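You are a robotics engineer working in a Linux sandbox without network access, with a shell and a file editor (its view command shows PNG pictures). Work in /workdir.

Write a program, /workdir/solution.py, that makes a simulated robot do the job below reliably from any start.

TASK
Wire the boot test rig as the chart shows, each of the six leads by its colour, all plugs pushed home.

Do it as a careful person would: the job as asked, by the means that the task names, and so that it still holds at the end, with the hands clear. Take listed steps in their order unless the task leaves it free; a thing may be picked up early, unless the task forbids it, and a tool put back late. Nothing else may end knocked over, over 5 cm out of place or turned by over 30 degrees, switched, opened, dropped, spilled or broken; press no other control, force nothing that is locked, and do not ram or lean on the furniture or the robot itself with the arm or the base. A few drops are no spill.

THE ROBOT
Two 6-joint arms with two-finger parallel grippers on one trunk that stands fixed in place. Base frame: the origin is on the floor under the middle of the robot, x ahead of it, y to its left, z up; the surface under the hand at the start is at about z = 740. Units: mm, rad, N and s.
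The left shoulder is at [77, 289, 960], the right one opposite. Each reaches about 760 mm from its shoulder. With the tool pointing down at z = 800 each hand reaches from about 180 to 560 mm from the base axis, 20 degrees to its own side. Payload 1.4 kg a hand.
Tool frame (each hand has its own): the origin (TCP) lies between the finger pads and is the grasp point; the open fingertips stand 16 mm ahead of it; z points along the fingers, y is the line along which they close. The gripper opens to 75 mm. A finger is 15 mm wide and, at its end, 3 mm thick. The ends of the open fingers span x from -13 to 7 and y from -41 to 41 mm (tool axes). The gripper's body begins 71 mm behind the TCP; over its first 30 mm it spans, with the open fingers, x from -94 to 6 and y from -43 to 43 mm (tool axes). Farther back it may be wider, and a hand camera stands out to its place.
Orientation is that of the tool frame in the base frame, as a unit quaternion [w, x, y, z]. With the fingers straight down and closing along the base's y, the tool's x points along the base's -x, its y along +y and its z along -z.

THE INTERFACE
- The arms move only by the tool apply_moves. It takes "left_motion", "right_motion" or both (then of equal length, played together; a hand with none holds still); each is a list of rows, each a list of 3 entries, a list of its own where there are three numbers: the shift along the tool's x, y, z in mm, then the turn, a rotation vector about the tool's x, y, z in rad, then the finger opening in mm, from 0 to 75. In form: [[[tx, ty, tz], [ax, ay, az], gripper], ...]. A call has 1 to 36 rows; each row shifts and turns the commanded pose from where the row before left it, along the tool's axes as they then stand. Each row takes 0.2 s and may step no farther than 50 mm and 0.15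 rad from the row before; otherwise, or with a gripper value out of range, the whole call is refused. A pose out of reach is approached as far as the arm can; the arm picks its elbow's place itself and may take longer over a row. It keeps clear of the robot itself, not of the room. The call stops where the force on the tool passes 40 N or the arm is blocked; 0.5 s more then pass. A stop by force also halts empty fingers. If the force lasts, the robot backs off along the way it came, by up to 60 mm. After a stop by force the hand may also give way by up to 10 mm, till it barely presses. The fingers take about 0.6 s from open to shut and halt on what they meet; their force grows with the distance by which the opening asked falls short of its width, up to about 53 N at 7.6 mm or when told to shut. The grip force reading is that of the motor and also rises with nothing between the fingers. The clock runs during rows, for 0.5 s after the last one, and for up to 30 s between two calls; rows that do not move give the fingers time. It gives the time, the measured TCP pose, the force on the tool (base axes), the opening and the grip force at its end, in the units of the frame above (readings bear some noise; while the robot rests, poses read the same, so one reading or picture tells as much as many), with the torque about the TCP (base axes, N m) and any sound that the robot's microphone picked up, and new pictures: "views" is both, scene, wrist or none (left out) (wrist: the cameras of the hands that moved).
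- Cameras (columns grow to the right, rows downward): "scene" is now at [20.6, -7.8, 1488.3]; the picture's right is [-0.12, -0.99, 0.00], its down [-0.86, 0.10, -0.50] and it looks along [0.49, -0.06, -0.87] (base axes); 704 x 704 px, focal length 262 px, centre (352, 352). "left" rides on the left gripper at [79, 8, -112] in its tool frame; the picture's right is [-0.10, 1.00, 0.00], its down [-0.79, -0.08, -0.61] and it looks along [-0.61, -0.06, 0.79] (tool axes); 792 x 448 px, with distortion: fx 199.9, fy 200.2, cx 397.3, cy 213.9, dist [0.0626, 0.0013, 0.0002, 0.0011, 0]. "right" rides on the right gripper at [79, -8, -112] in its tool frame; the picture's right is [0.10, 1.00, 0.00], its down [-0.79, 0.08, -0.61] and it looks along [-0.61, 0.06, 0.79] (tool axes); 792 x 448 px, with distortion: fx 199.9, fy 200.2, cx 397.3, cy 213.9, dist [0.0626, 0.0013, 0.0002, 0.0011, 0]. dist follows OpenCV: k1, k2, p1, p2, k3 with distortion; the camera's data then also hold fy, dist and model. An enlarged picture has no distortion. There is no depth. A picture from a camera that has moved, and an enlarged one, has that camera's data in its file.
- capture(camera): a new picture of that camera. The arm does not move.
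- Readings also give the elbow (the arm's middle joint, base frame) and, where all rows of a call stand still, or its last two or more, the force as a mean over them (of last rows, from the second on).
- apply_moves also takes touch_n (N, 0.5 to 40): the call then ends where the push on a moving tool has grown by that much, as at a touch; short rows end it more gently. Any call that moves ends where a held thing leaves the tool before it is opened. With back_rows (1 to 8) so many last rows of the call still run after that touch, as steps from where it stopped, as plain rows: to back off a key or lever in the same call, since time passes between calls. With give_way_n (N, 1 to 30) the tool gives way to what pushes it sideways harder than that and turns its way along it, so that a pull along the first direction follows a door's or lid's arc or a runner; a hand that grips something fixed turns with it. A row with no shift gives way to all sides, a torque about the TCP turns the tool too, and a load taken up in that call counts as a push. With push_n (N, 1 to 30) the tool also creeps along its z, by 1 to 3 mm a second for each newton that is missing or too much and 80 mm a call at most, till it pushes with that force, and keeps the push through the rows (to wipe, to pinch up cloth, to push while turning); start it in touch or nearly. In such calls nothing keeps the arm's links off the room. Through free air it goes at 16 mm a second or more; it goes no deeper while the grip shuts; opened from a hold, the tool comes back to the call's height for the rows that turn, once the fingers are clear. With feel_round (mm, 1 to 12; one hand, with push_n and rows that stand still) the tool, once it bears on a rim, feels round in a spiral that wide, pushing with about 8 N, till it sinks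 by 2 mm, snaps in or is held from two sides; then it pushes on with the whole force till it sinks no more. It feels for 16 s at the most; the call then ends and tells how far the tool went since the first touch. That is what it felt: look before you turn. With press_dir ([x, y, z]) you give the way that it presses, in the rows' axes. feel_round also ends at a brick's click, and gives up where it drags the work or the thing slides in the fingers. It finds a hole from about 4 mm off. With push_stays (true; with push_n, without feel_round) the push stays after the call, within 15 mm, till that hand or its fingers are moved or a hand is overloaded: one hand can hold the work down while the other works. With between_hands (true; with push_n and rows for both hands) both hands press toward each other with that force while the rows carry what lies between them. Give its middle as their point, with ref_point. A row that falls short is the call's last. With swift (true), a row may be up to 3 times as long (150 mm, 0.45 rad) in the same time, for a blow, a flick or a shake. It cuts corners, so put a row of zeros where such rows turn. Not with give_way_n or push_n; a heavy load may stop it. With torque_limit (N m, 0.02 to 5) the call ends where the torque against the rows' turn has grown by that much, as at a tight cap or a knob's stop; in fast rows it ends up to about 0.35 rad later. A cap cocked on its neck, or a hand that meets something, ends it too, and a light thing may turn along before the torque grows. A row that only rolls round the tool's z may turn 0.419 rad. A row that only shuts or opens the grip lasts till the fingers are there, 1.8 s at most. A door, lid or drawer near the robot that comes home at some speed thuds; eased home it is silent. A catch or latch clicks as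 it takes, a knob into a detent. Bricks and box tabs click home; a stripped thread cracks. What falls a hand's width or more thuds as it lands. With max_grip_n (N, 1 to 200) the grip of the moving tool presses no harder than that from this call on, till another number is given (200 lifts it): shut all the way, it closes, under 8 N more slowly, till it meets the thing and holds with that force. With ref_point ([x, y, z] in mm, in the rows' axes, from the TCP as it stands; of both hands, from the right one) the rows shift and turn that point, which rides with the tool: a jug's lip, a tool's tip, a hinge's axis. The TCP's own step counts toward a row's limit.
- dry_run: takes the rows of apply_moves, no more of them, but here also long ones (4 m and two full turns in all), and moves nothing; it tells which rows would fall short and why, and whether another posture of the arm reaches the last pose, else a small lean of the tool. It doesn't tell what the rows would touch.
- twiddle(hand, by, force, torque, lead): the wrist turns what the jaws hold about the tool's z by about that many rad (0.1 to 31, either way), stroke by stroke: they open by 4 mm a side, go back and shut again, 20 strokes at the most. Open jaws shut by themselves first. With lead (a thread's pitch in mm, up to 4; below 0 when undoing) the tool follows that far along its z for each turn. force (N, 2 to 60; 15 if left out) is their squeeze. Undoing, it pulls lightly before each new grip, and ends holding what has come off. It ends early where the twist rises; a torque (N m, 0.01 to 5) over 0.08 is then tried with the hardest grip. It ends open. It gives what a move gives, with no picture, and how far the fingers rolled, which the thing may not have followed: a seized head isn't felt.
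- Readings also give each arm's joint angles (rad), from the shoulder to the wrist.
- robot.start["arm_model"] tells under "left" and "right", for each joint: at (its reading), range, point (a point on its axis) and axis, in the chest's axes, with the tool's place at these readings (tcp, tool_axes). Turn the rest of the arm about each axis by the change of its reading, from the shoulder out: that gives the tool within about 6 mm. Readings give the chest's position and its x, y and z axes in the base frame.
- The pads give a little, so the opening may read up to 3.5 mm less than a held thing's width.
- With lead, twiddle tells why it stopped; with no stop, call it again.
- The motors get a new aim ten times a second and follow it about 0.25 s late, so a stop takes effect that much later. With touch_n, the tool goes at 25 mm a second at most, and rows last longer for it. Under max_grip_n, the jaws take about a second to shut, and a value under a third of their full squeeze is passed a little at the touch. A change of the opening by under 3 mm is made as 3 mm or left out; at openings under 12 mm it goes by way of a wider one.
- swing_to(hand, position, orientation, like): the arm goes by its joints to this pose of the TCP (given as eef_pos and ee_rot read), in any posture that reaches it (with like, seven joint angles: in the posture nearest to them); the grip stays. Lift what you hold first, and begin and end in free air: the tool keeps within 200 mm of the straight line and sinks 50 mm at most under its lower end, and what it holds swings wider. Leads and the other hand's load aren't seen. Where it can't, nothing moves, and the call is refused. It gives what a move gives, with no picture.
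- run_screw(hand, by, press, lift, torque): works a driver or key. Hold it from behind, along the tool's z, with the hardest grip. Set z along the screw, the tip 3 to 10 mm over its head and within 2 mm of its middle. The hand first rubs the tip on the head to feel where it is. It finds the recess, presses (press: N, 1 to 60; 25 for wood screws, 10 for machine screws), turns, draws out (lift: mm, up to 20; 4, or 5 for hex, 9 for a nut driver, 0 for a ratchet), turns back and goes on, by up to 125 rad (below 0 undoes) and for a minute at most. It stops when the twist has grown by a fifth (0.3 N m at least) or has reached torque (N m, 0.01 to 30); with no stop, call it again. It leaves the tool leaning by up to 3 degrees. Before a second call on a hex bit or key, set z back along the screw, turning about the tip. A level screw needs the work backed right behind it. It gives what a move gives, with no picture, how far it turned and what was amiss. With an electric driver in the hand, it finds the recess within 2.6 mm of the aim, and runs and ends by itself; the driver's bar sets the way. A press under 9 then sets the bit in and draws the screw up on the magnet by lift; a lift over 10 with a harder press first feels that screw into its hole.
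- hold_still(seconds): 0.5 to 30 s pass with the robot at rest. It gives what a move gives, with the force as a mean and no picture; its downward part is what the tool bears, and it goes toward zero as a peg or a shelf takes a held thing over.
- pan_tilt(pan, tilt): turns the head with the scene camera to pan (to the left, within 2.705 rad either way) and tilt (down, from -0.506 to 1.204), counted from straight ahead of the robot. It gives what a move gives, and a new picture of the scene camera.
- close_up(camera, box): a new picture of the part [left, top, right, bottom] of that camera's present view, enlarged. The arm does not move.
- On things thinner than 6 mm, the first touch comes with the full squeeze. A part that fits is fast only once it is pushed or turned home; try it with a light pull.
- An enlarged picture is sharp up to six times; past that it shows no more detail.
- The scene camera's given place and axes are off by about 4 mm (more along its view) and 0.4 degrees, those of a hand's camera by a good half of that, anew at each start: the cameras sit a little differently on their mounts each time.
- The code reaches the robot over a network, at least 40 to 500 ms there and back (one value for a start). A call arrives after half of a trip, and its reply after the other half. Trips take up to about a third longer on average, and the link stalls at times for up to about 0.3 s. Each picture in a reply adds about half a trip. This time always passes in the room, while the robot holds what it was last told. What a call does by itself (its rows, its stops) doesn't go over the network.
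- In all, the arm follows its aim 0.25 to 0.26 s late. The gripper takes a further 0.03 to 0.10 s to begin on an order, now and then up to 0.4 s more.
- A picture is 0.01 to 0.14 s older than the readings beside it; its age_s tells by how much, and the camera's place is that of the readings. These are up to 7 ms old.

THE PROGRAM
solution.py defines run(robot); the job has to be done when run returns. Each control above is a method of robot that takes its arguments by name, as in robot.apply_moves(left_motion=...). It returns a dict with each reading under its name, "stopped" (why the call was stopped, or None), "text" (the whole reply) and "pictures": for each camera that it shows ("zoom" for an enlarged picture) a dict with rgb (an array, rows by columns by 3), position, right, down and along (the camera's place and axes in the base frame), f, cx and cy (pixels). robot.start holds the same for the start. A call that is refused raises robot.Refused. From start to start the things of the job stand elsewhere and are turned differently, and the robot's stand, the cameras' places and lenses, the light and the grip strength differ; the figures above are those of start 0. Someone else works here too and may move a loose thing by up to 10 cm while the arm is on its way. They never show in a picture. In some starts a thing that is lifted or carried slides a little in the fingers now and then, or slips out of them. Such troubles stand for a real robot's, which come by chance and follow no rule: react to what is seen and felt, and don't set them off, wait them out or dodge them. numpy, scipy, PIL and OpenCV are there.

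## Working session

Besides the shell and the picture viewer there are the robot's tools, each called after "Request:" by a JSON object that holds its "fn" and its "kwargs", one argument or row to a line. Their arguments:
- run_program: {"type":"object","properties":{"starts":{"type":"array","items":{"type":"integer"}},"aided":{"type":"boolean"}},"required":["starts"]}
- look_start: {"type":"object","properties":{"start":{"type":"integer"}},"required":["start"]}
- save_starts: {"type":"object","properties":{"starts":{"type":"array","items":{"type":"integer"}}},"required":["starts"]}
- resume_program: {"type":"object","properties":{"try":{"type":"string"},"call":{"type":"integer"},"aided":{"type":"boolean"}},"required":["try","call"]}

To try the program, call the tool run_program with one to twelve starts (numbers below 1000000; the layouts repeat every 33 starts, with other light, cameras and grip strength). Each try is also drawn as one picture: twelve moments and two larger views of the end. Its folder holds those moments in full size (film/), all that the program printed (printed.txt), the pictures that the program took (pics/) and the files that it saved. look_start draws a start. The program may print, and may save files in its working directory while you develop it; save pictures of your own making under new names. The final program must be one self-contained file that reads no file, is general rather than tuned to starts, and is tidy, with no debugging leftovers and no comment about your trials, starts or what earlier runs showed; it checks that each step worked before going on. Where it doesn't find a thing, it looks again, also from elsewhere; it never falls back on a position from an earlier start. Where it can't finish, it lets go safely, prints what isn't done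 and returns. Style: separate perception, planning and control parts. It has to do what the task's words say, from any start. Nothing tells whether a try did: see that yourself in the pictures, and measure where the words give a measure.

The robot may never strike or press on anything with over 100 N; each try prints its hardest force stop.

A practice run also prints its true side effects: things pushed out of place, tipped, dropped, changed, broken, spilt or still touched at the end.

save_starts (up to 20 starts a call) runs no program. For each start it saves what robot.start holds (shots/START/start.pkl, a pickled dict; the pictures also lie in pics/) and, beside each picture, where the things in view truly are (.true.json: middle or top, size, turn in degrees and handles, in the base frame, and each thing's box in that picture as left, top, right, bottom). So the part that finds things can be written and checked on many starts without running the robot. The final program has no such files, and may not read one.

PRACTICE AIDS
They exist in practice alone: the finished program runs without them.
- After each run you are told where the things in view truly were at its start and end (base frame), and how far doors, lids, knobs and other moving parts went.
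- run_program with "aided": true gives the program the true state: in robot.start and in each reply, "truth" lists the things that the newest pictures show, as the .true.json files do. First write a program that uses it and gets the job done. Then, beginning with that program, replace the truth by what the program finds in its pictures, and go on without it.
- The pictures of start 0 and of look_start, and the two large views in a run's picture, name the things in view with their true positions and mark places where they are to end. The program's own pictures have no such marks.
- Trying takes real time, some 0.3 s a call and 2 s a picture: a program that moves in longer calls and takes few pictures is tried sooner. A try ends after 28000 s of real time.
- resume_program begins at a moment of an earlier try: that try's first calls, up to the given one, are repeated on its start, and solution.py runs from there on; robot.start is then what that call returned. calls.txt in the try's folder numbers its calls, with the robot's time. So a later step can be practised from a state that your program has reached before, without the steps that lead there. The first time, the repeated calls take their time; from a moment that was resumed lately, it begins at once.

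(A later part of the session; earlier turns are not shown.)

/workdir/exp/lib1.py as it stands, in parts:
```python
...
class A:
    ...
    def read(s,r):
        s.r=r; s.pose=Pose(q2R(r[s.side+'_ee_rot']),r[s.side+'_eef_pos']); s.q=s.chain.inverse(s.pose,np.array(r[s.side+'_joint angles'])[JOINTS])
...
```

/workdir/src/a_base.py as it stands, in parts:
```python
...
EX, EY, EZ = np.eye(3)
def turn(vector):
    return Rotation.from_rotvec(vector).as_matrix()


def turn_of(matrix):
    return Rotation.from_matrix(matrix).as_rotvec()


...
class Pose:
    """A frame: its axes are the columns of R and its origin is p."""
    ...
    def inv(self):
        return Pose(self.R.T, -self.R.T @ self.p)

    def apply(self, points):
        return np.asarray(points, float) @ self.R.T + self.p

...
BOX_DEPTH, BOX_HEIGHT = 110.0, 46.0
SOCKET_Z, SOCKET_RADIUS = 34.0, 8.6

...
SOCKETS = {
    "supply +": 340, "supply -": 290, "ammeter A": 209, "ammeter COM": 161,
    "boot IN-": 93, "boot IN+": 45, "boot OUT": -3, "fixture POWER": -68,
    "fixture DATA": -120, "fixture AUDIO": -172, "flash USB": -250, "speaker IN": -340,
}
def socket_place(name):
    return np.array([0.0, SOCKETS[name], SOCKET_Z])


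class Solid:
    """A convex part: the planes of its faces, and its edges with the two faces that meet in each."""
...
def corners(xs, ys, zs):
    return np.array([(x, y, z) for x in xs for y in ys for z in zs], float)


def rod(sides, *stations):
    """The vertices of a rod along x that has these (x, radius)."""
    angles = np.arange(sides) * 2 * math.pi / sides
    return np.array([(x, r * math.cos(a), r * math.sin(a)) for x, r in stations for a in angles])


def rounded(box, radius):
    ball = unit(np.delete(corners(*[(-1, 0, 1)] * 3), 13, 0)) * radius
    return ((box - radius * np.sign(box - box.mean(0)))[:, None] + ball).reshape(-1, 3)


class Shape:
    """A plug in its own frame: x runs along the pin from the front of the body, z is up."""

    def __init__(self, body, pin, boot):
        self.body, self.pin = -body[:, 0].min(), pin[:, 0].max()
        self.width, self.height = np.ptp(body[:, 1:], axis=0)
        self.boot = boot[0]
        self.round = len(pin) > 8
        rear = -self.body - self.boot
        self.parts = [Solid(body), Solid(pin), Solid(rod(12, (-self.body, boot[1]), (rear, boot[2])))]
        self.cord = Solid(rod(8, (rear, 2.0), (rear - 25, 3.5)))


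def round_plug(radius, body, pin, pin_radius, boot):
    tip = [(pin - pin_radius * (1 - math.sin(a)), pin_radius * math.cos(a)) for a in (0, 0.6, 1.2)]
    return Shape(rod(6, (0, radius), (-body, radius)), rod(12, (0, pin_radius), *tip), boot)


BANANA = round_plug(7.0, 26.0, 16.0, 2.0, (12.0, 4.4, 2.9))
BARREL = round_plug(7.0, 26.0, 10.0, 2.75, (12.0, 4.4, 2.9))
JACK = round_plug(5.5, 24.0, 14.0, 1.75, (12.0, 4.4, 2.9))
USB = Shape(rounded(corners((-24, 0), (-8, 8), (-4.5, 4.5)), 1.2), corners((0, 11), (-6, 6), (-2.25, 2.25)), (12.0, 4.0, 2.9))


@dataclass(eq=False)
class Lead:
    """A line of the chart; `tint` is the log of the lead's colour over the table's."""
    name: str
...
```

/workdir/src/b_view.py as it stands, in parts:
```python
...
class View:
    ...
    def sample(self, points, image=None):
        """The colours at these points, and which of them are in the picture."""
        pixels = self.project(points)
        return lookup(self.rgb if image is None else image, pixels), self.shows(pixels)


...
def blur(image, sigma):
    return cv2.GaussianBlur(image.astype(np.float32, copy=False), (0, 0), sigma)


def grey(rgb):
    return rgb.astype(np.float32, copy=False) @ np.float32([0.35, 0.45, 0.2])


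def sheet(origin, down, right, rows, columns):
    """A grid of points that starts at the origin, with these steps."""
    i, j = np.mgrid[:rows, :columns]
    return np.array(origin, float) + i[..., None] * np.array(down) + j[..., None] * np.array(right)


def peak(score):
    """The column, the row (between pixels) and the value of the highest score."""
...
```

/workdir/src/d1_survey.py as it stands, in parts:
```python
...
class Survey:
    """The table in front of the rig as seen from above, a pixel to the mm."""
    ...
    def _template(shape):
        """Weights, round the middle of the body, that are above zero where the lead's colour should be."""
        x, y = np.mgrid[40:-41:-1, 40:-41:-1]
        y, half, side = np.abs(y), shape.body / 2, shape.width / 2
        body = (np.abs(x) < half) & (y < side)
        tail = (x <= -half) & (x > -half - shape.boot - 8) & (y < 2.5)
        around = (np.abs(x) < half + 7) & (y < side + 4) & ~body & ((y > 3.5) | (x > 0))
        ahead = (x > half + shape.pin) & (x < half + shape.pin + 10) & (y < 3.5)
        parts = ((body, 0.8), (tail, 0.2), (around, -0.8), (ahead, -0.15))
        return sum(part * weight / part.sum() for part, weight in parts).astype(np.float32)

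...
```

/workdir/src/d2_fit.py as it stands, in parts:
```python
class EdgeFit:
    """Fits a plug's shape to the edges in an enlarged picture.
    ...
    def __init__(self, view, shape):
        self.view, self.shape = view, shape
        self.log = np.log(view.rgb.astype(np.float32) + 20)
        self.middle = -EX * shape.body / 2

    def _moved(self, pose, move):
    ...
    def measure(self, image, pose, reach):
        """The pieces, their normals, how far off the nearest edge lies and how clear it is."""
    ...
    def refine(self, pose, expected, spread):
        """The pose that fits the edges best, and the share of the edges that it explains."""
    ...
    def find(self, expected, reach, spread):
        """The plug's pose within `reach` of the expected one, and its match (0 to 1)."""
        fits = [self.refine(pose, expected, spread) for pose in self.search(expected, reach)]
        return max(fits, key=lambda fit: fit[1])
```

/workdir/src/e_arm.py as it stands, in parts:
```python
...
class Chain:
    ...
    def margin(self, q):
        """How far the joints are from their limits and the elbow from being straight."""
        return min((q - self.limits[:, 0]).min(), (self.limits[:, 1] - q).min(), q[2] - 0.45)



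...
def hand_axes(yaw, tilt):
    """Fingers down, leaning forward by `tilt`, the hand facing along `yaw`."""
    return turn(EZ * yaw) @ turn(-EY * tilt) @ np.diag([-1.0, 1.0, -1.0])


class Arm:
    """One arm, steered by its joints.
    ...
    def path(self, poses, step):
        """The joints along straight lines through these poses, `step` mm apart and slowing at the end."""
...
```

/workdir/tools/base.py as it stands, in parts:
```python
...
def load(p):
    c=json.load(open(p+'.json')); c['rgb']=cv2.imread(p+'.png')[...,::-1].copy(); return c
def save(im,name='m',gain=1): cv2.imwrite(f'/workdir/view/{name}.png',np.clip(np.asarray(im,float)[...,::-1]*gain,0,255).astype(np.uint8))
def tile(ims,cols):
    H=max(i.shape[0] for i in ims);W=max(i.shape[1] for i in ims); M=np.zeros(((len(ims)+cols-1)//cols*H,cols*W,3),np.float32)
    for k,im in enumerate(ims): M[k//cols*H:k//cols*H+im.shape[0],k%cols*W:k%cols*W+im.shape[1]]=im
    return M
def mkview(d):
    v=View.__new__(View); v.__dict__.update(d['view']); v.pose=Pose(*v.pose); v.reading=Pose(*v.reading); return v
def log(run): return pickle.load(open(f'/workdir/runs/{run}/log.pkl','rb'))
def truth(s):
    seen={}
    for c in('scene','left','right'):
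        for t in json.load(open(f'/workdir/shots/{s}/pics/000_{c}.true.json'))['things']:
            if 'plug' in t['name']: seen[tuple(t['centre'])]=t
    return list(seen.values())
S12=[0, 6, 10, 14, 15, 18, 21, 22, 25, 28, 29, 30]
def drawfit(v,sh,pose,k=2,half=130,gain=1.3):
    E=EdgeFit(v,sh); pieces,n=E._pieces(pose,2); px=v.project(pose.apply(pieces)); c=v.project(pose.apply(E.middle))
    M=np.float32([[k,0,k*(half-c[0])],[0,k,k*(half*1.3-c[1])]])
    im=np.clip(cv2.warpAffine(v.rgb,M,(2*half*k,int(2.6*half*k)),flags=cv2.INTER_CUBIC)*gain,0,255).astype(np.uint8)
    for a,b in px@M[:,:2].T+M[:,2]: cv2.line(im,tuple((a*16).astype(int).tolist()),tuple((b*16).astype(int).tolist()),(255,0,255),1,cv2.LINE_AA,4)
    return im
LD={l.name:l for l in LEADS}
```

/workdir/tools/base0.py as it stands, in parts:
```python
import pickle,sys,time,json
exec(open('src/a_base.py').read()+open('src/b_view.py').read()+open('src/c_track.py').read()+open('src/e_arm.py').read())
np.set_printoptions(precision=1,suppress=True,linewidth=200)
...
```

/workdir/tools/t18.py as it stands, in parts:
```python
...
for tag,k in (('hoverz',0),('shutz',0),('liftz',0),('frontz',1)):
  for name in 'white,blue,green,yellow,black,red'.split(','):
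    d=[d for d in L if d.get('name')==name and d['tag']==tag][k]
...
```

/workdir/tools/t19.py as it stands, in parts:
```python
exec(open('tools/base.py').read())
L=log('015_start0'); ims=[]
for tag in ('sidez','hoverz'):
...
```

View /workdir/view/m.png

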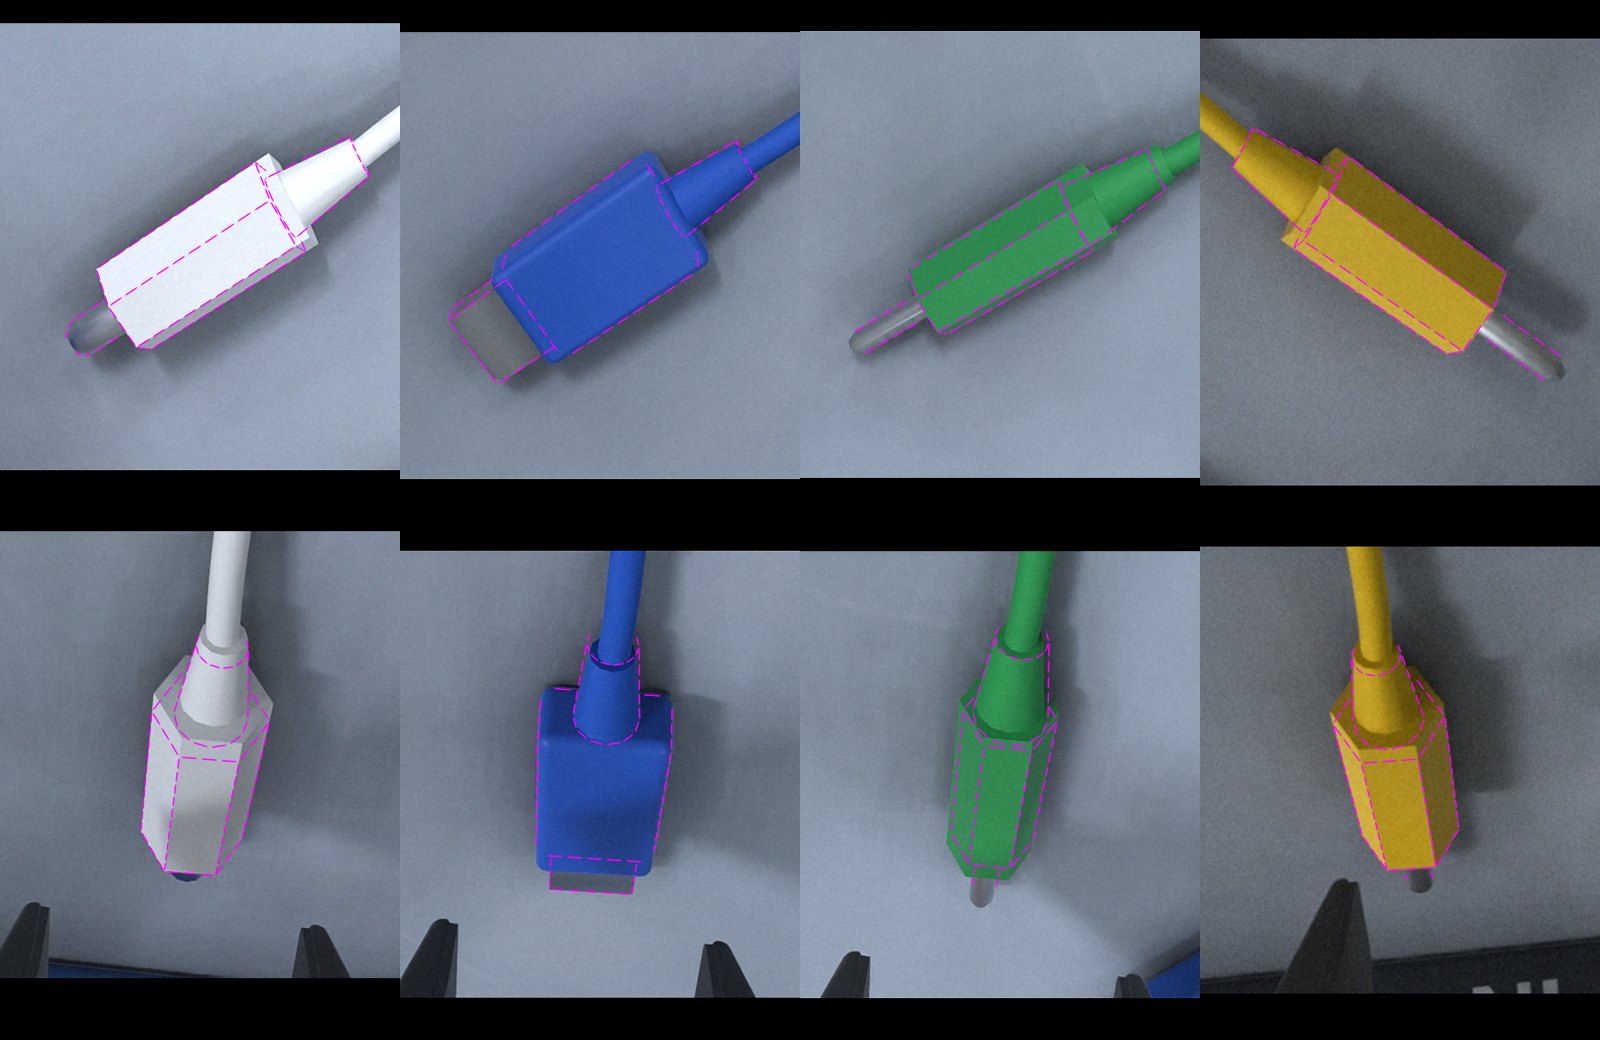

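```bash
cd /workdir && cat > tools/t20.py <<'EOF'
exec(open('tools/base.py').read())
print({(t['name'],tuple(t['size'])) for s in range(12) for t in truth(s)})
L=log('015_start0'); ims=[]
def usb(body,pin,rr,pw,ph,b0,b1,b2): return Shape(rounded(corners((-body, 0), (-8, 8), (-4.5, 4.5)), rr), corners((0, pin), (-pw, pw), (-ph, ph)), (b0,b1,b2))
def rp(r): return lambda body,pin,pr,b0,b1,b2: round_plug(r,body,pin,pr,(b0,b1,b2))
for name,mk,x in (('yellow',rp(7),[28,16,2,10,4.2,2.8]),('white',rp(7),[28,10,2.75,10,4.2,2.8]),('green',rp(6),[28,14,1.75,10,4.2,2.8]),('blue',usb,[26,11,1.2,6,2.25,10,4,2.8])):
    ds=[d for d in L if d.get('name')==name and d['tag'] in('sidez','hoverz','downz')]
    x=np.array(x,float); sh=mk(*x); F=[EdgeFit(mkview(d),sh) for d in ds]; Ps=[]
    for d,f in zip(ds,F):
        P=Pose(*d['plug']); P.p[2]=sh.height/2; Ps.append(f.find(P,(8,8,1,0,0,0.2),(20,20,3,0.05,0.02,1))[0])
    IM=[blur(f.log,0.8) for f in F]
    def ev(x):
        sh=mk(*x); tot=0; out=[]
        for f,P,im in zip(F,Ps,IM):
            f.shape=sh; f.middle=-EX*sh.body/2; q,_=f.refine(P,P,(20,20,3,0.05,0.02,1)); _,_,off,cl=f.measure(im,q,4); tot+=np.mean(cl*(np.exp(-off**2/2)+0.4*np.exp(-off**2/12))); out.append(q)
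        return tot,out
    best,Ps=ev(x)
    for step in (1,0.5,0.25,0.25,0.1):
        for i in range(len(x)):
            for sg in (1,-1):
                while 1:
                    y=x.copy(); y[i]+=sg*step*(1 if x[i]>8 else 0.5); s,o=ev(y)
                    if s>best+1e-3: best,x,Ps=s,y,o
                    else: break
    print(name,x,best,[(p.p,np.degrees(turn_of(p.R))) for p in Ps])
    ims+=[drawfit(f.view,mk(*x),p,k=1,half=170) for f,p in zip(F,Ps)]
save(tile(ims,6))
EOF
time python tools/t20.py
```

```text
{('black plug', (14.0, 12.0, 54.0)), ('red plug', (14.0, 12.0, 54.0)), ('white plug', (14.0, 12.0, 48.0)), ('blue plug', (16.0, 9.0, 47.0)), ('yellow plug', (14.0, 12.0, 54.0))}
yellow [28.   15.85  1.75 11.25  4.08  2.42] 3.101956312971422 [(array([-49.12,  91.96,   5.79]), array([-0.14, -0.06, -5.72])), (array([-48.96,  91.74,   5.71]), array([-0.31, -0.26, -5.68])), (array([-49.09,  91.85,   5.99]), array([-0.07,  0.04, -5.67]))]
white [28.1   9.65  2.75 11.4   4.08  2.42] 2.9052915712541223 [(array([-50.55, -69.95,   5.67]), array([-0.  , -0.1 ,  4.32])), (array([-50.3 , -69.91,   5.65]), array([-0.07, -0.18,  4.24])), (array([-50.38, -69.87,   5.7 ]), array([-0.09, -0.15,  4.22]))]
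green [29.   15.6   1.75 10.25  4.2   2.67] 2.787989458095244 [(array([-128.26, -298.52,   -1.03]), array([ 0.08, -0.07, 30.98])), (array([-126.73, -299.45,    1.69]), array([-0.15,  0.  , 31.29])), (array([-127.79, -300.56,    1.71]), array([-0.17, -0.1 , 31.21]))]
blue [27.2   6.88  1.38  6.    2.25 10.    4.08  2.67] 2.928472191669499 [(array([-124.87, -185.49,    3.99]), array([ 0.65, -0.04,  9.94])), (array([-123.33, -185.25,    3.02]), array([ 0.22, -1.87,  9.82])), (array([-124.87, -185.5 ,    4.43]), array([ 0.32, -0.88,  9.88]))]
real	0m30.890s
user	0m30.459s
sys	0m0.628s
```

View /workdir/view/m.png

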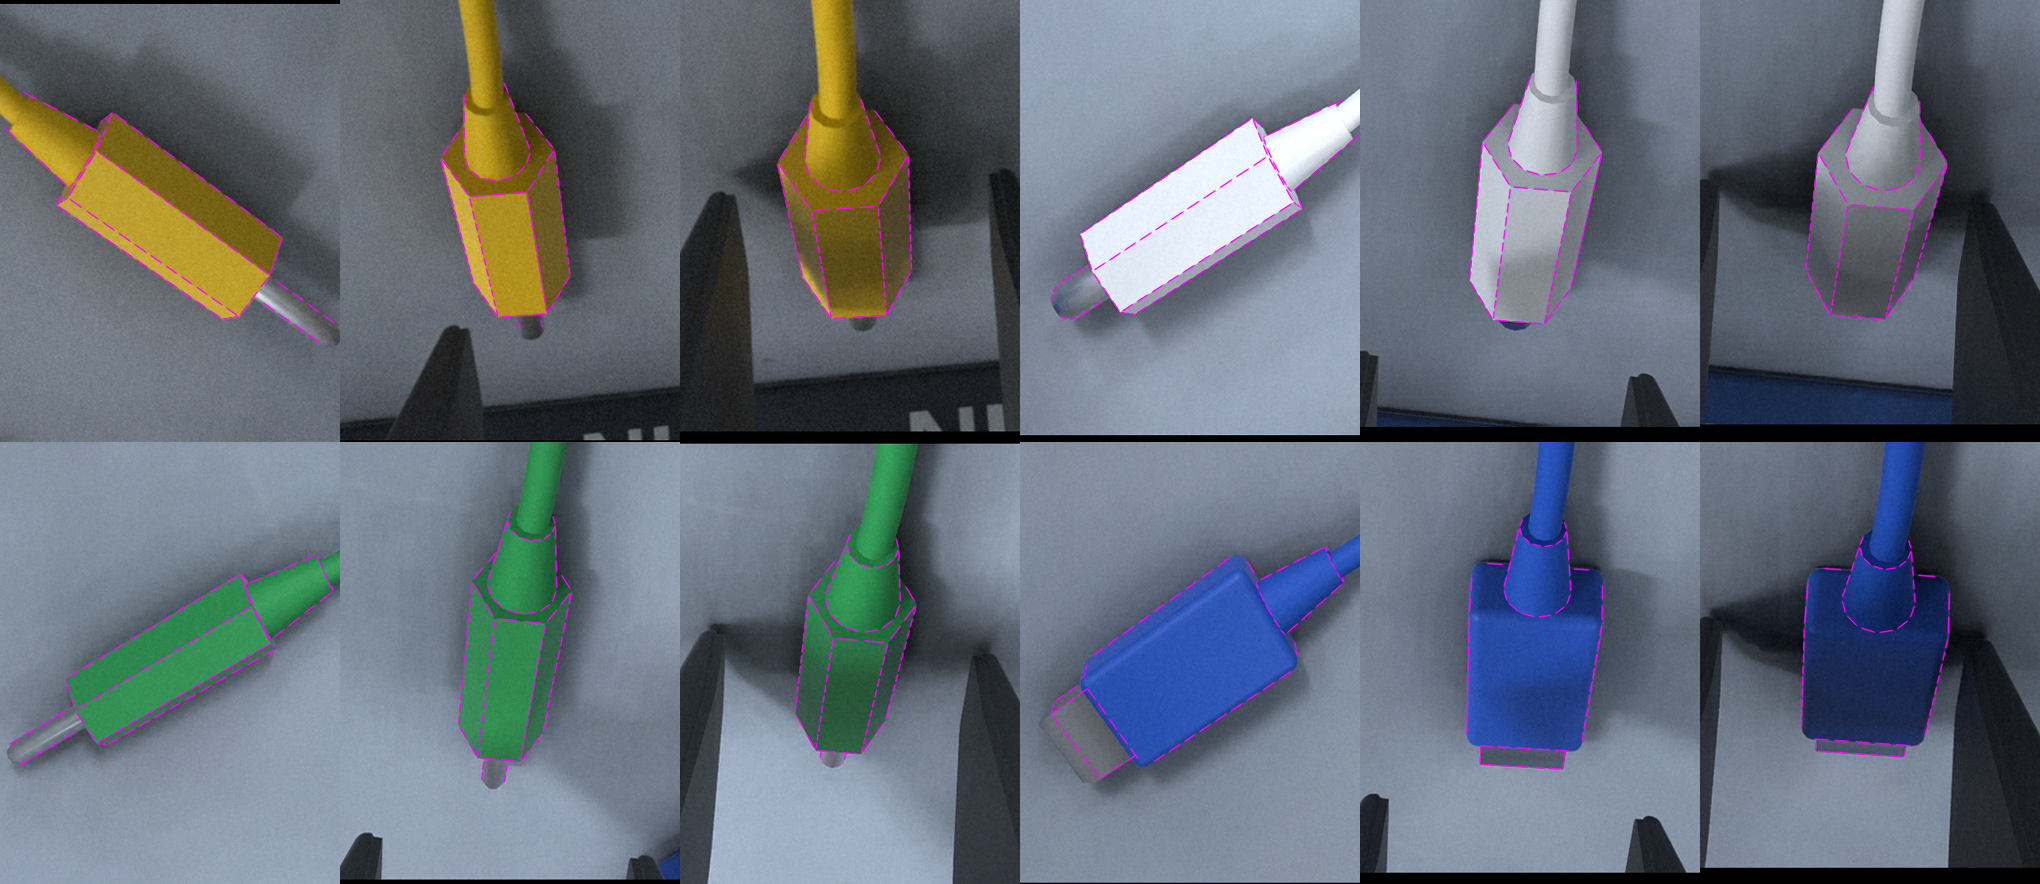

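```bash
cd /workdir && sed -i 's/^def usb.*/def usb(body,pin,rr,pw,ph,b1,b2): return Shape(rounded(corners((-body, 0), (-8, 8), (-4.5, 4.5)), rr), corners((0, pin), (-pw, pw), (-ph, ph)), (10,b1,b2))/; s/^def rp.*/def rp(r,body,pin,pr,b1,b2): return round_plug(r,body,pin,pr,(10,b1,b2))/; s/^for name,mk,x in .*/for name,mk,x in (("yellow",rp,[7,28,16,2,4.1,2.7]),("green",rp,[5.75,28,15,1.75,4.1,2.7]),("blue",usb,[27,8,1.4,6,2.25,4,2.7])):/; s/(20,20,3,0.05,0.02,1)/(20,20,0.4,0.02,0.01,1)/g; s/f.refine(P,P,/f.refine(P,Pose(P.R,[*P.p[:2],sh.height\/2-0.3]),/' tools/t20.py && cat >> tools/t20.py <<'EOF'
d=[d for d in L if d.get('name')=='blue' and d['tag']=='sidez'][0]; a=cv2.resize(mkview(d).rgb[220:370,240:390],None,fx=4,fy=4,interpolation=cv2.INTER_CUBIC)
d=[d for d in L if d.get('name')=='blue' and d['tag']=='frontz'][0]; b=cv2.resize(mkview(d).rgb[290:440,280:430],None,fx=4,fy=4,interpolation=cv2.INTER_CUBIC)
save(tile([a*1.5,b*2.5,cv2.resize(ims[3],(600,780))[:600]],3))
EOF
python tools/t20.py | tail -3
```

```text
yellow [ 7.   27.9  16.    1.75  4.1   2.5 ] 3.083720234967633 [(array([-49.2 ,  92.01,   5.96]), array([-0.08, -0.18, -5.7 ])), (array([-49.05,  91.75,   5.76]), array([-0.28, -0.39, -5.68])), (array([-49.03,  91.83,   5.96]), array([-0.04, -0.11, -5.7 ]))]
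green [ 5.8  28.1  14.5   1.75  4.02  2.62] 2.785072093897587 [(array([-128.51, -300.95,    4.57]), array([ 0.01,  0.22, 31.08])), (array([-130.44, -301.99,    4.88]), array([-0.21,  0.04, 31.29])), (array([-131.96, -303.44,    4.24]), array([-0.22,  0.1 , 31.22]))]
blue [28.    7.25  1.4   6.    2.25  4.05  2.62] 3.0026446832552214 [(array([-124.11, -185.4 ,    4.16]), array([ 0.09,  0.06, 10.01])), (array([-124.68, -185.51,    3.83]), array([-0.05, -0.04,  9.93])), (array([-124.85, -185.51,    4.36]), array([-0.04,  0.06,  9.92]))]
```

View /workdir/view/m.png

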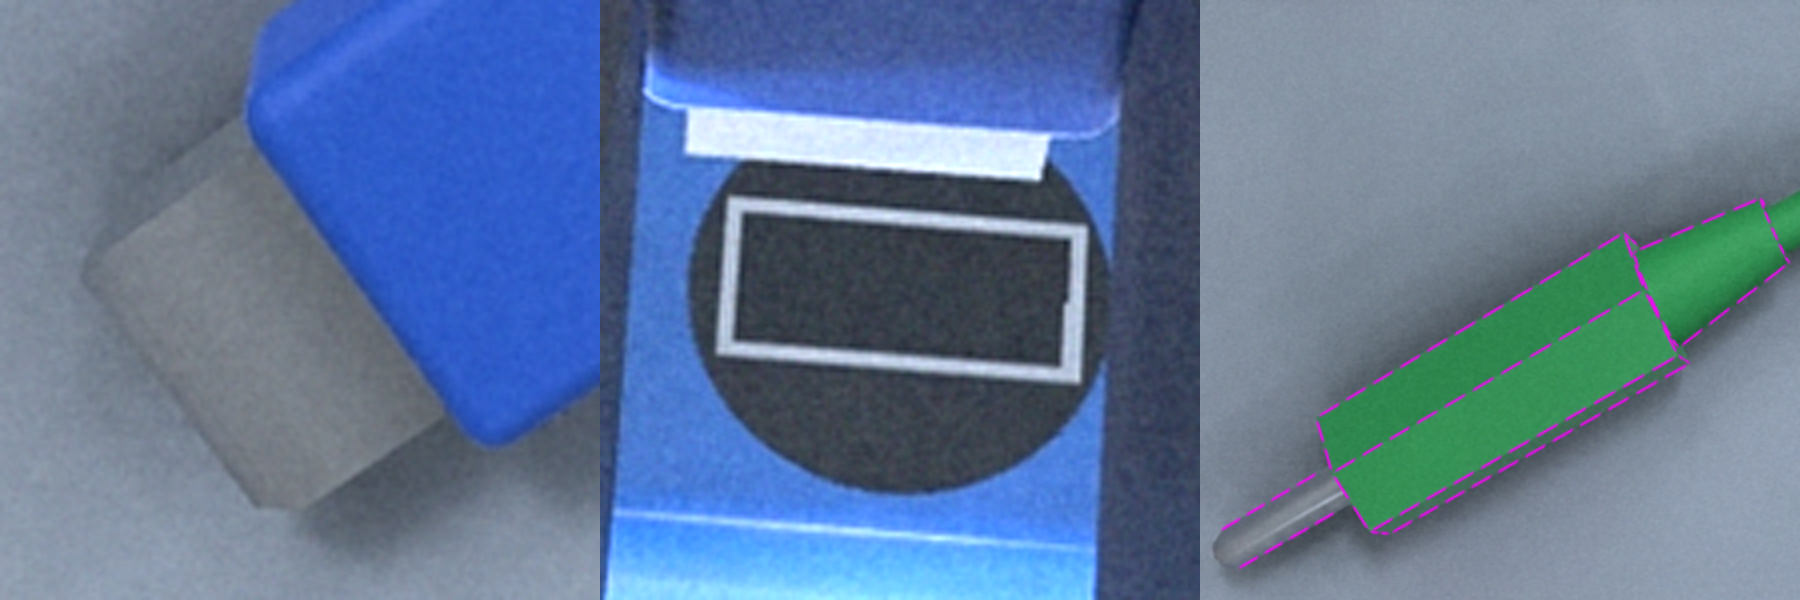

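```bash
cd /workdir && python - <<'EOF'
s=open('src/a_base.py').read()
old=s[s.index('class Shape:'):s.index('@dataclass(eq=False)\nclass Lead')]
new='''class Shape:
    """A plug in its own frame: x runs along the pin from the front of the body, z is up."""

    BODY, BOOT = 28.0, 10.0

    def __init__(self, body, pin, sides):
        self.width, self.height = np.ptp(body[:, 1:], axis=0)
        self.pin, self.sides = pin[:, 0].max(), sides
        rear = -self.BODY - self.BOOT
        self.parts = [Solid(body), Solid(pin), Solid(rod(12, (-self.BODY, 4.1), (rear, 2.6)))]
        self.cord = Solid(rod(8, (rear, 1.9), (rear - 25, 3.5)))


def round_plug(radius, pin, pin_radius):
    tip = [(pin - pin_radius * (1 - math.sin(a)), pin_radius * math.cos(a)) for a in (0, 0.6, 1.2)]
    return Shape(rod(6, (0, radius), (-Shape.BODY, radius)), rod(12, (0, pin_radius), *tip), 6)


BANANA = round_plug(7.0, 16.0, 1.9)
BARREL = round_plug(7.0, 10.0, 2.75)
JACK = round_plug(5.8, 14.5, 1.75)
USB = Shape(rounded(corners((-Shape.BODY, 0), (-8, 8), (-4.5, 4.5)), 1.4),
            np.vstack([corners((0, 7.3), (-6, 6), (-2.25, 2.25)), corners((9,), (-4.8, 4.8), (-1, 1))]), 2)
MIDDLE = -EX * Shape.BODY / 2


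'''
s=s.replace(old,new); open('src/a_base.py','w').write(s)
s=open('src/d2_fit.py').read()
s=s.replace("        self.middle = -EX * shape.body / 2\n","").replace('self.middle','MIDDLE'); open('src/d2_fit.py','w').write(s)
s=open('src/d1_survey.py').read()
s=s.replace('shape.body','shape.BODY').replace('shape.boot','shape.BOOT'); open('src/d1_survey.py','w').write(s)
s=open('tools/base.py').read().replace('E.middle','MIDDLE'); open('tools/base.py','w').write(s)
EOF
cat > tools/t21.py <<'EOF'
exec(open('tools/base.py').read())
L=log('015_start0'); ims=[]
for name in 'white,blue,green,yellow,black,red'.split(','):
  sh=LD[name].shape; ds=[d for d in L if d.get('name')==name and d['tag'] in('shutz','liftz','frontz')]
  T=Pose(*ds[0]['tool']); tcp=T.p; P=Pose(turn(EZ*(T.yaw+math.pi)),[0,0,0]); P.p=tcp+P.R@[18,0,0]; P.p[2]=sh.height/2
  held=T.inv()@P
  for d in ds:
    v=mkview(d); T=Pose(*d['tool'])
    t=time.time(); q,m=EdgeFit(v,sh).find(T@held,(6,4,3,0.1,0.15,0.02),(6,4,3,0.2,0.15,0.03)); t=time.time()-t
    e=(T@held).inv()@q
    print(name,d['tag'],round(t,2),round(m,2),e.p,np.degrees(turn_of(e.R)),'tip',e.apply([sh.pin,0,0])-[sh.pin,0,0])
    if d is ds[-1] or d is ds[1]: ims.append(drawfit(v,sh,q,k=1,half=140,gain=1.6))
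save(tile(ims,6))
EOF
python tools/t21.py
```

```text
white shutz 0.27 0.83 [-2.93 -1.48 -0.44] [-0.08 -0.29 -0.2 ] tip [-2.93 -1.51 -0.39]
white liftz 0.2 0.85 [-2.54 -1.42 -0.47] [-0.09 -0.32  0.25] tip [-2.54 -1.38 -0.41]
white frontz 0.2 0.86 [-2.58 -1.44 -0.38] [-0.05 -0.44  0.22] tip [-2.58 -1.4  -0.3 ]
white frontz 0.21 0.85 [-2.67 -1.44 -0.36] [-0.12 -0.39  0.23] tip [-2.67 -1.4  -0.29]
blue shutz 0.15 0.89 [ 1.22 -1.67 -0.99] [ 0.57 -0.45 -0.17] tip [ 1.22 -1.7  -0.92]
blue liftz 0.15 0.77 [ 0.52 -1.58 -0.67] [-0.21 -0.25 -0.01] tip [ 0.52 -1.58 -0.63]
blue frontz 0.16 0.88 [ 0.99 -1.63 -0.89] [-0.23 -0.4  -0.12] tip [ 0.99 -1.65 -0.83]
blue frontz 0.16 0.88 [ 1.86 -1.58 -1.34] [-0.52 -0.58 -0.11] tip [ 1.86 -1.59 -1.25]
green shutz 0.18 0.82 [-3.33 -1.53 -0.95] [ 0.28 -0.05  0.01] tip [-3.33 -1.53 -0.94]
green liftz 0.19 0.88 [-2.97 -1.47 -1.1 ] [ 0.27 -0.15  0.2 ] tip [-2.97 -1.42 -1.06]
green frontz 0.18 0.9 [-3.06 -1.5  -1.04] [ 0.23 -0.16  0.17] tip [-3.06 -1.46 -1.  ]
green frontz 0.18 0.89 [-3.23 -1.49 -0.96] [ 0.35 -0.12  0.2 ] tip [-3.23 -1.44 -0.93]
yellow shutz 0.22 0.84 [-4.27  1.97 -0.12] [-0.42 -0.11  0.02] tip [-4.27  1.98 -0.09]
yellow liftz 0.19 0.91 [-3.47  1.86 -0.37] [-0.56 -0.5  -0.25] tip [-3.47  1.79 -0.23]
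yellow frontz 0.19 0.85 [-3.55  1.87 -0.32] [-0.47 -0.47 -0.24] tip [-3.56  1.8  -0.19]
yellow frontz 0.19 0.88 [-3.83  1.92 -0.18] [-0.39 -0.46 -0.16] tip [-3.83  1.87 -0.05]
black shutz 0.19 0.83 [-2.36  2.   -0.59] [-0.37 -0.31 -0.06] tip [-2.36  1.98 -0.51]
black liftz 0.19 0.85 [-1.95  2.02 -0.76] [-0.18 -0.4   0.05] tip [-1.95  2.04 -0.65]
black frontz 0.19 0.87 [-2.12  2.01 -0.71] [-0.47 -0.48 -0.  ] tip [-2.12  2.   -0.57]
black frontz 0.19 0.86 [-2.32  2.04 -0.64] [-0.36 -0.45  0.04] tip [-2.32  2.05 -0.51]
red shutz 0.19 0.88 [-3.23  1.75 -0.04] [-1.94  0.35 -0.89] tip [-3.24  1.51 -0.14]
red liftz 0.19 0.84 [-2.56  1.89 -0.29] [-2.6   0.05 -0.24] tip [-2.56  1.82 -0.3 ]
red frontz 0.19 0.88 [-2.54  1.91 -0.3 ] [-2.5   0.06 -0.15] tip [-2.54  1.87 -0.32]
red frontz 0.21 0.87 [-2.76  1.97 -0.13] [-2.32 -0.02 -0.09] tip [-2.76  1.94 -0.12]
```

View /workdir/view/m.png

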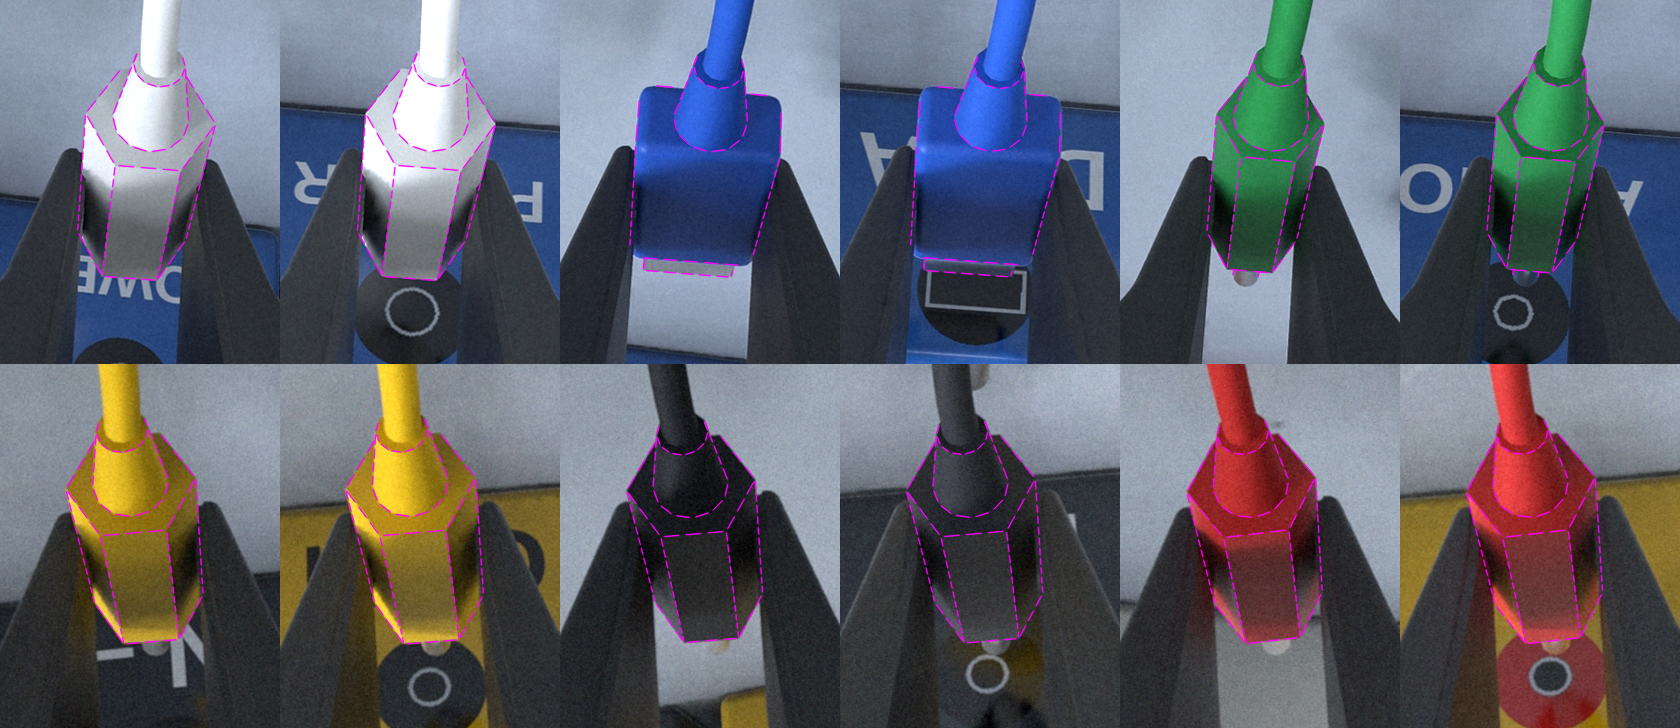

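```bash
cd /workdir && cat > tools/t22.py <<'EOF'
exec(open('tools/base.py').read())
L=log('015_start0'); ims=[]
for d in L:
    if d['tag']!='frontz': continue
    v=mkview(d); S=d['sock']; st=0.1
    im,_=v.sample(sheet(S+(EY+EZ)*12,-st*EZ,-st*EY,241,241)); im=np.clip(im*2,0,255).astype(np.uint8)
    g=grey(im); best=None
    for r in np.arange(2,4.2,0.1):
        o=np.hypot(*np.mgrid[-60:61,-60:61])*st; T=np.exp(-((o-r)/0.3)**2).astype(np.float32)
        pl,sc=peak(cv2.matchTemplate(g,T,cv2.TM_CCOEFF_NORMED))
        if best is None or sc>best[0]: best=(sc,r,(60-pl)*st)
    print(d['name'],best)
    cv2.drawMarker(im,(120,120),(255,0,255),0,12); ims.append(im)
save(tile(ims,6))
EOF
python tools/t22.py
```

```text
white (0.9366450905799866, np.float64(3.6000000000000014), array([-0.04, -0.25]))
white (0.682547390460968, np.float64(3.6000000000000014), array([-0.01, -0.24]))
blue (0.2796672284603119, np.float64(2.1), array([-6. , -5.4]))
blue (0.3396540582180023, np.float64(3.8000000000000016), array([ 3.38, -0.72]))
green (0.9492745399475098, np.float64(2.6000000000000005), array([-0.03, -0.22]))
green (0.9239053726196289, np.float64(2.6000000000000005), array([-0.04, -0.22]))
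yellow (0.5844640135765076, np.float64(2.900000000000001), array([-0.05, -0.11]))
yellow (0.8672333359718323, np.float64(2.8000000000000007), array([-0.04, -0.23]))
black (0.7062538862228394, np.float64(2.8000000000000007), array([-0.03, -0.19]))
black (0.7545360922813416, np.float64(2.8000000000000007), array([-0.03, -0.24]))
red (0.7135710120201111, np.float64(2.900000000000001), array([-0.05, -0.27]))
red (0.5842735171318054, np.float64(2.8000000000000007), array([ 0.01, -0.26]))
```

View /workdir/view/m.png

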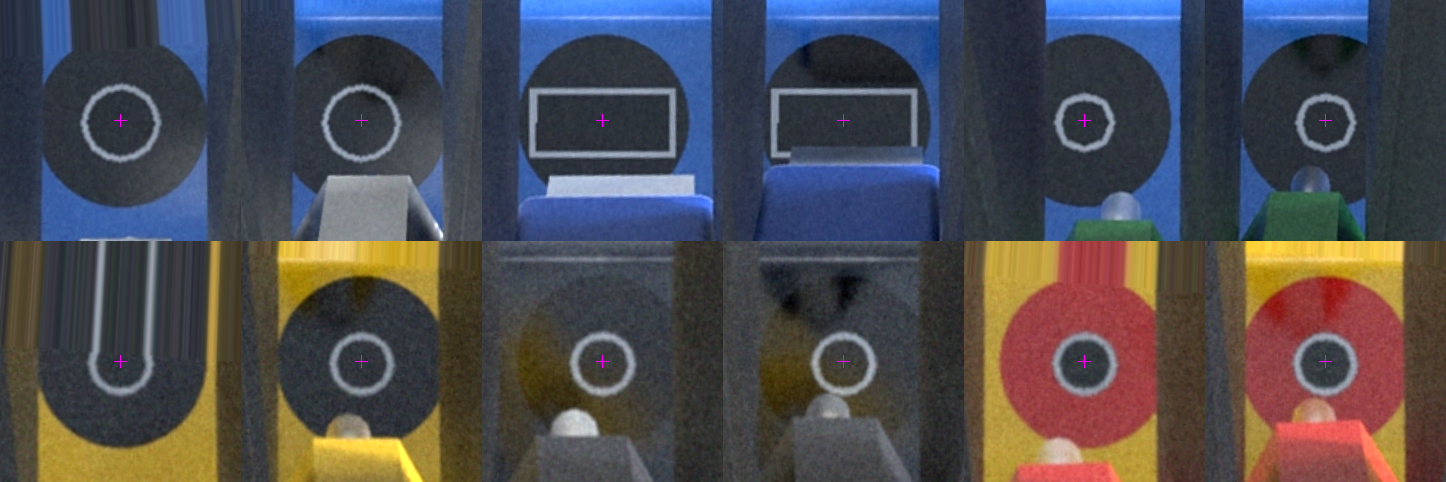

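```bash
cd /workdir && sed -i 's/^SOCKET_Z, SOCKET_RADIUS = 34.0, 8.6/SOCKET_Z, SOCKET_RADIUS = 34.0, 8.6/' src/a_base.py && cat > tools/t23.py <<'EOF'
exec(open('tools/base.py').read())
np.set_printoptions(precision=2,suppress=True,linewidth=220)
class Rb: pass
def grasp_pose(P,tilt):
    R=hand_axes(P.yaw,tilt); tcp=P.apply([-22,0,0]); tcp[2]+=-6-(R@[4,0,16])[2]
    return Pose(R,tcp)
def marg(a,P):
    try: q=a.path([Pose(hand_axes(0,0.5),P.p+[0,0,60]),P],100)[-1]
    except Halted: return -9,None
    return a.chain.margin(q),q
for s in S12:
    L=log(f'014_start{s}'); F=Pose(*L[0]['rig']); S=Survey([mkview(d) for d in L if d['tag']=='table'])
    rb=Rb(); rb.start=pickle.load(open(f'shots/{s}/start.pkl','rb')); arms=[Arm(rb,x) for x in('left','right')]
    for a in arms: a.rig=F
    print(s,F.p,round(math.degrees(F.yaw),1))
    for a in arms:
        print('  sock',a.side[0],np.array([marg(a,grasp_pose(Pose(None,socket_place(n)),0.52))[0] for n in SOCKETS]).clip(-1),
        ' plug',np.array([marg(a,grasp_pose(p.pose,0.52))[0] for p in S.plugs]).clip(-1))
EOF
python tools/t23.py | sed 's/0\././g; s/  */ /g'
```

```text
0 [49.32 -34.99 74. ] -.0
 sock l [ .97 .98 1.08 1.18 1.22 1.04 .8 .3 -1. -1. -1. -1. ] plug [ .73 .6 .63 .64 1.21 1.14 .99 .57 -1. -1. -1. -1. ]
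 sock r [-1. -1. -1. -1. .68 .95 1.15 1.24 1.12 1.03 .97 1.01] plug [-1. -1. -1. .25 1.16 .9 1.16 .99 .45 .45 .51 .73]
6 [541. -41.04 74. ] -.1
 sock l [ 1.23 1.25 1.26 1.15 .93 .72 .4 -1. -1. -1. -1. -1. ] plug [ .51 .55 1.08 .84 1.29 1.19 .94 .39 -1. -1. -1. -1. ]
 sock r [-1. -1. -1. -1. .32 .67 .9 1.12 1.24 1.28 1.22 1.27] plug [-1. -1. .96 .66 -1. .69 1.01 .87 .92 .82 .97 .84]
10 [54.48 18.53 74. ] -.2
 sock l [ 1.25 1.23 1.26 1.28 1.13 .98 .78 .37 -1. -1. -1. -1. ] plug [ .47 .39 1.07 1.03 1.08 .98 1.03 .71 -1. -1. -1. -1. ]
 sock r [-1. -1. -1. -1. -1. -1. .61 .93 1.1 1.23 1.25 1.22] plug [-1. -1. -1. -1. .88 .65 1.16 .99 1.05 1.04 .69 .84]
14 [545.14 62.22 74. ] -.4
 sock l [ 1.27 1.28 1.26 1.29 1.21 1.09 .94 .64 -1. -1. -1. -1. ] plug [ .62 .62 .72 .73 1.26 1.19 1.15 .93 -1. -1. -1. -1. ]
 sock r [-1. -1. -1. -1. -1. -1. -1. .7 .93 1.1 1.28 1.24] plug [-1. -1. -1. -1. .3 -1. .95 1.13 1.05 .98 1.12 1.21]
15 [547.1 16.5 74. ] -.2
 sock l [ 1.29 1.26 1.3 1.24 1.09 .94 .73 .28 -1. -1. -1. -1. ] plug [ .58 .78 1.09 1.08 1.23 1.05 1.02 1.21 -1. -1. -1. -1. ]
 sock r [-1. -1. -1. -1. -1. -1. .57 .89 1.07 1.2 1.28 1.26] plug [-1. -1. -1. -1. .97 .6 1.04 1.1 .84 .91 .9 .91]
18 [546.7 18.22 74. ] -.2
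 sock l [ 1.29 1.26 1.3 1.24 1.09 .94 .74 .29 -1. -1. -1. -1. ] plug [ .96 1.14 .92 .93 1.06 .83 1.25 1.25 -1. -1. -1. -1. ]
 sock r [-1. -1. -1. -1. -1. -1. .56 .89 1.07 1.2 1.29 1.25] plug [-1. -1. -1. -1. .98 .99 .81 .86 1.1 1.11 .82 .9 ]
21 [549.2 75.99 74. ] .0
 sock l [ 1.24 1.3 1.27 1.3 1.22 1.11 .96 .68 .32 -1. -1. -1. ] plug [ .71 .93 1.11 1.05 .84 .76 1.1 .77 -1. .71 -1. -1. ]
 sock r [-1. -1. -1. -1. -1. -1. -1. .59 .85 1.04 1.22 1.28] plug [-1. -1. -1. -1. .4 -1. 1.01 1.14 .86 1.02 1.2 1.12]
22 [55.14 6.96 74. ] -.4
 sock l [ 1.24 1.3 1.29 1.28 1.18 1.06 .91 .6 -1. -1. -1. -1. ] plug [ .48 .42 .96 1.04 .99 .96 .19 .81 -1. .76 -1. -1. ]
 sock r [-1. -1. -1. -1. -1. -1. -1. .67 .91 1.08 1.25 1.27] plug [-1. -1. -1. -1. .75 -1. 1.19 1.22 .81 1.07 1.08 1.18]
25 [489.93 113.39 74. ] .0
 sock l [ 1.13 1.04 .97 .97 1.03 1.11 1.22 1.18 .96 .68 -1. -1. ] plug [ .61 .89 .8 .73 .7 .61 .32 .73 1.1 .81 -1. .55]
 sock r [-1. -1. -1. -1. -1. -1. -1. .76 1.02 1.23 1.16 1.01] plug [-1. -1. -1. -1. -1. -1. 1.03 1.07 .81 .62 .45 .64]
28 [54.46 67.65 74. ] .3
 sock l [ 1.29 1.24 1.22 1.25 1.25 1.13 .98 .69 .32 -1. -1. -1. ] plug [ .88 1.1 .57 -1. .93 .94 -1. .56 .64 -1. -1. -1. ]
 sock r [-1. -1. -1. -1. -1. -1. -1. .7 .94 1.11 1.28 1.24] plug [-1. -1. -1. -1. -1. -1. 1.25 1.13 .93 .72 .95 .98]
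29 [546.49 1.59 74. ] -.3
 sock l [ 1.28 1.26 1.3 1.23 1.07 .91 .7 -1. -1. -1. -1. -1. ] plug [ .57 .74 .96 .97 1.12 1.11 .26 -1. .5 -1. -1. -1. ]
 sock r [-1. -1. -1. -1. -1. -1. .61 .92 1.09 1.22 1.28 1.25] plug [-1. -1. -1. -1. .69 -1. 1.29 1.22 .9 .77 .97 1.11]
30 [542.02 -34.39 74. ] -.0
 sock l [ 1.23 1.25 1.26 1.16 .95 .75 .45 -1. -1. -1. -1. -1. ] plug [ .48 .59 1.13 1.18 1.06 .82 -1. .64 -1. -1. -1. -1. ]
 sock r [-1. -1. -1. -1. -1. .63 .87 1.1 1.22 1.29 1.23 1.27] plug [-1. -1. -1. .28 .75 1.07 .8 .94 1.14 1.03 .88 1. ]
```

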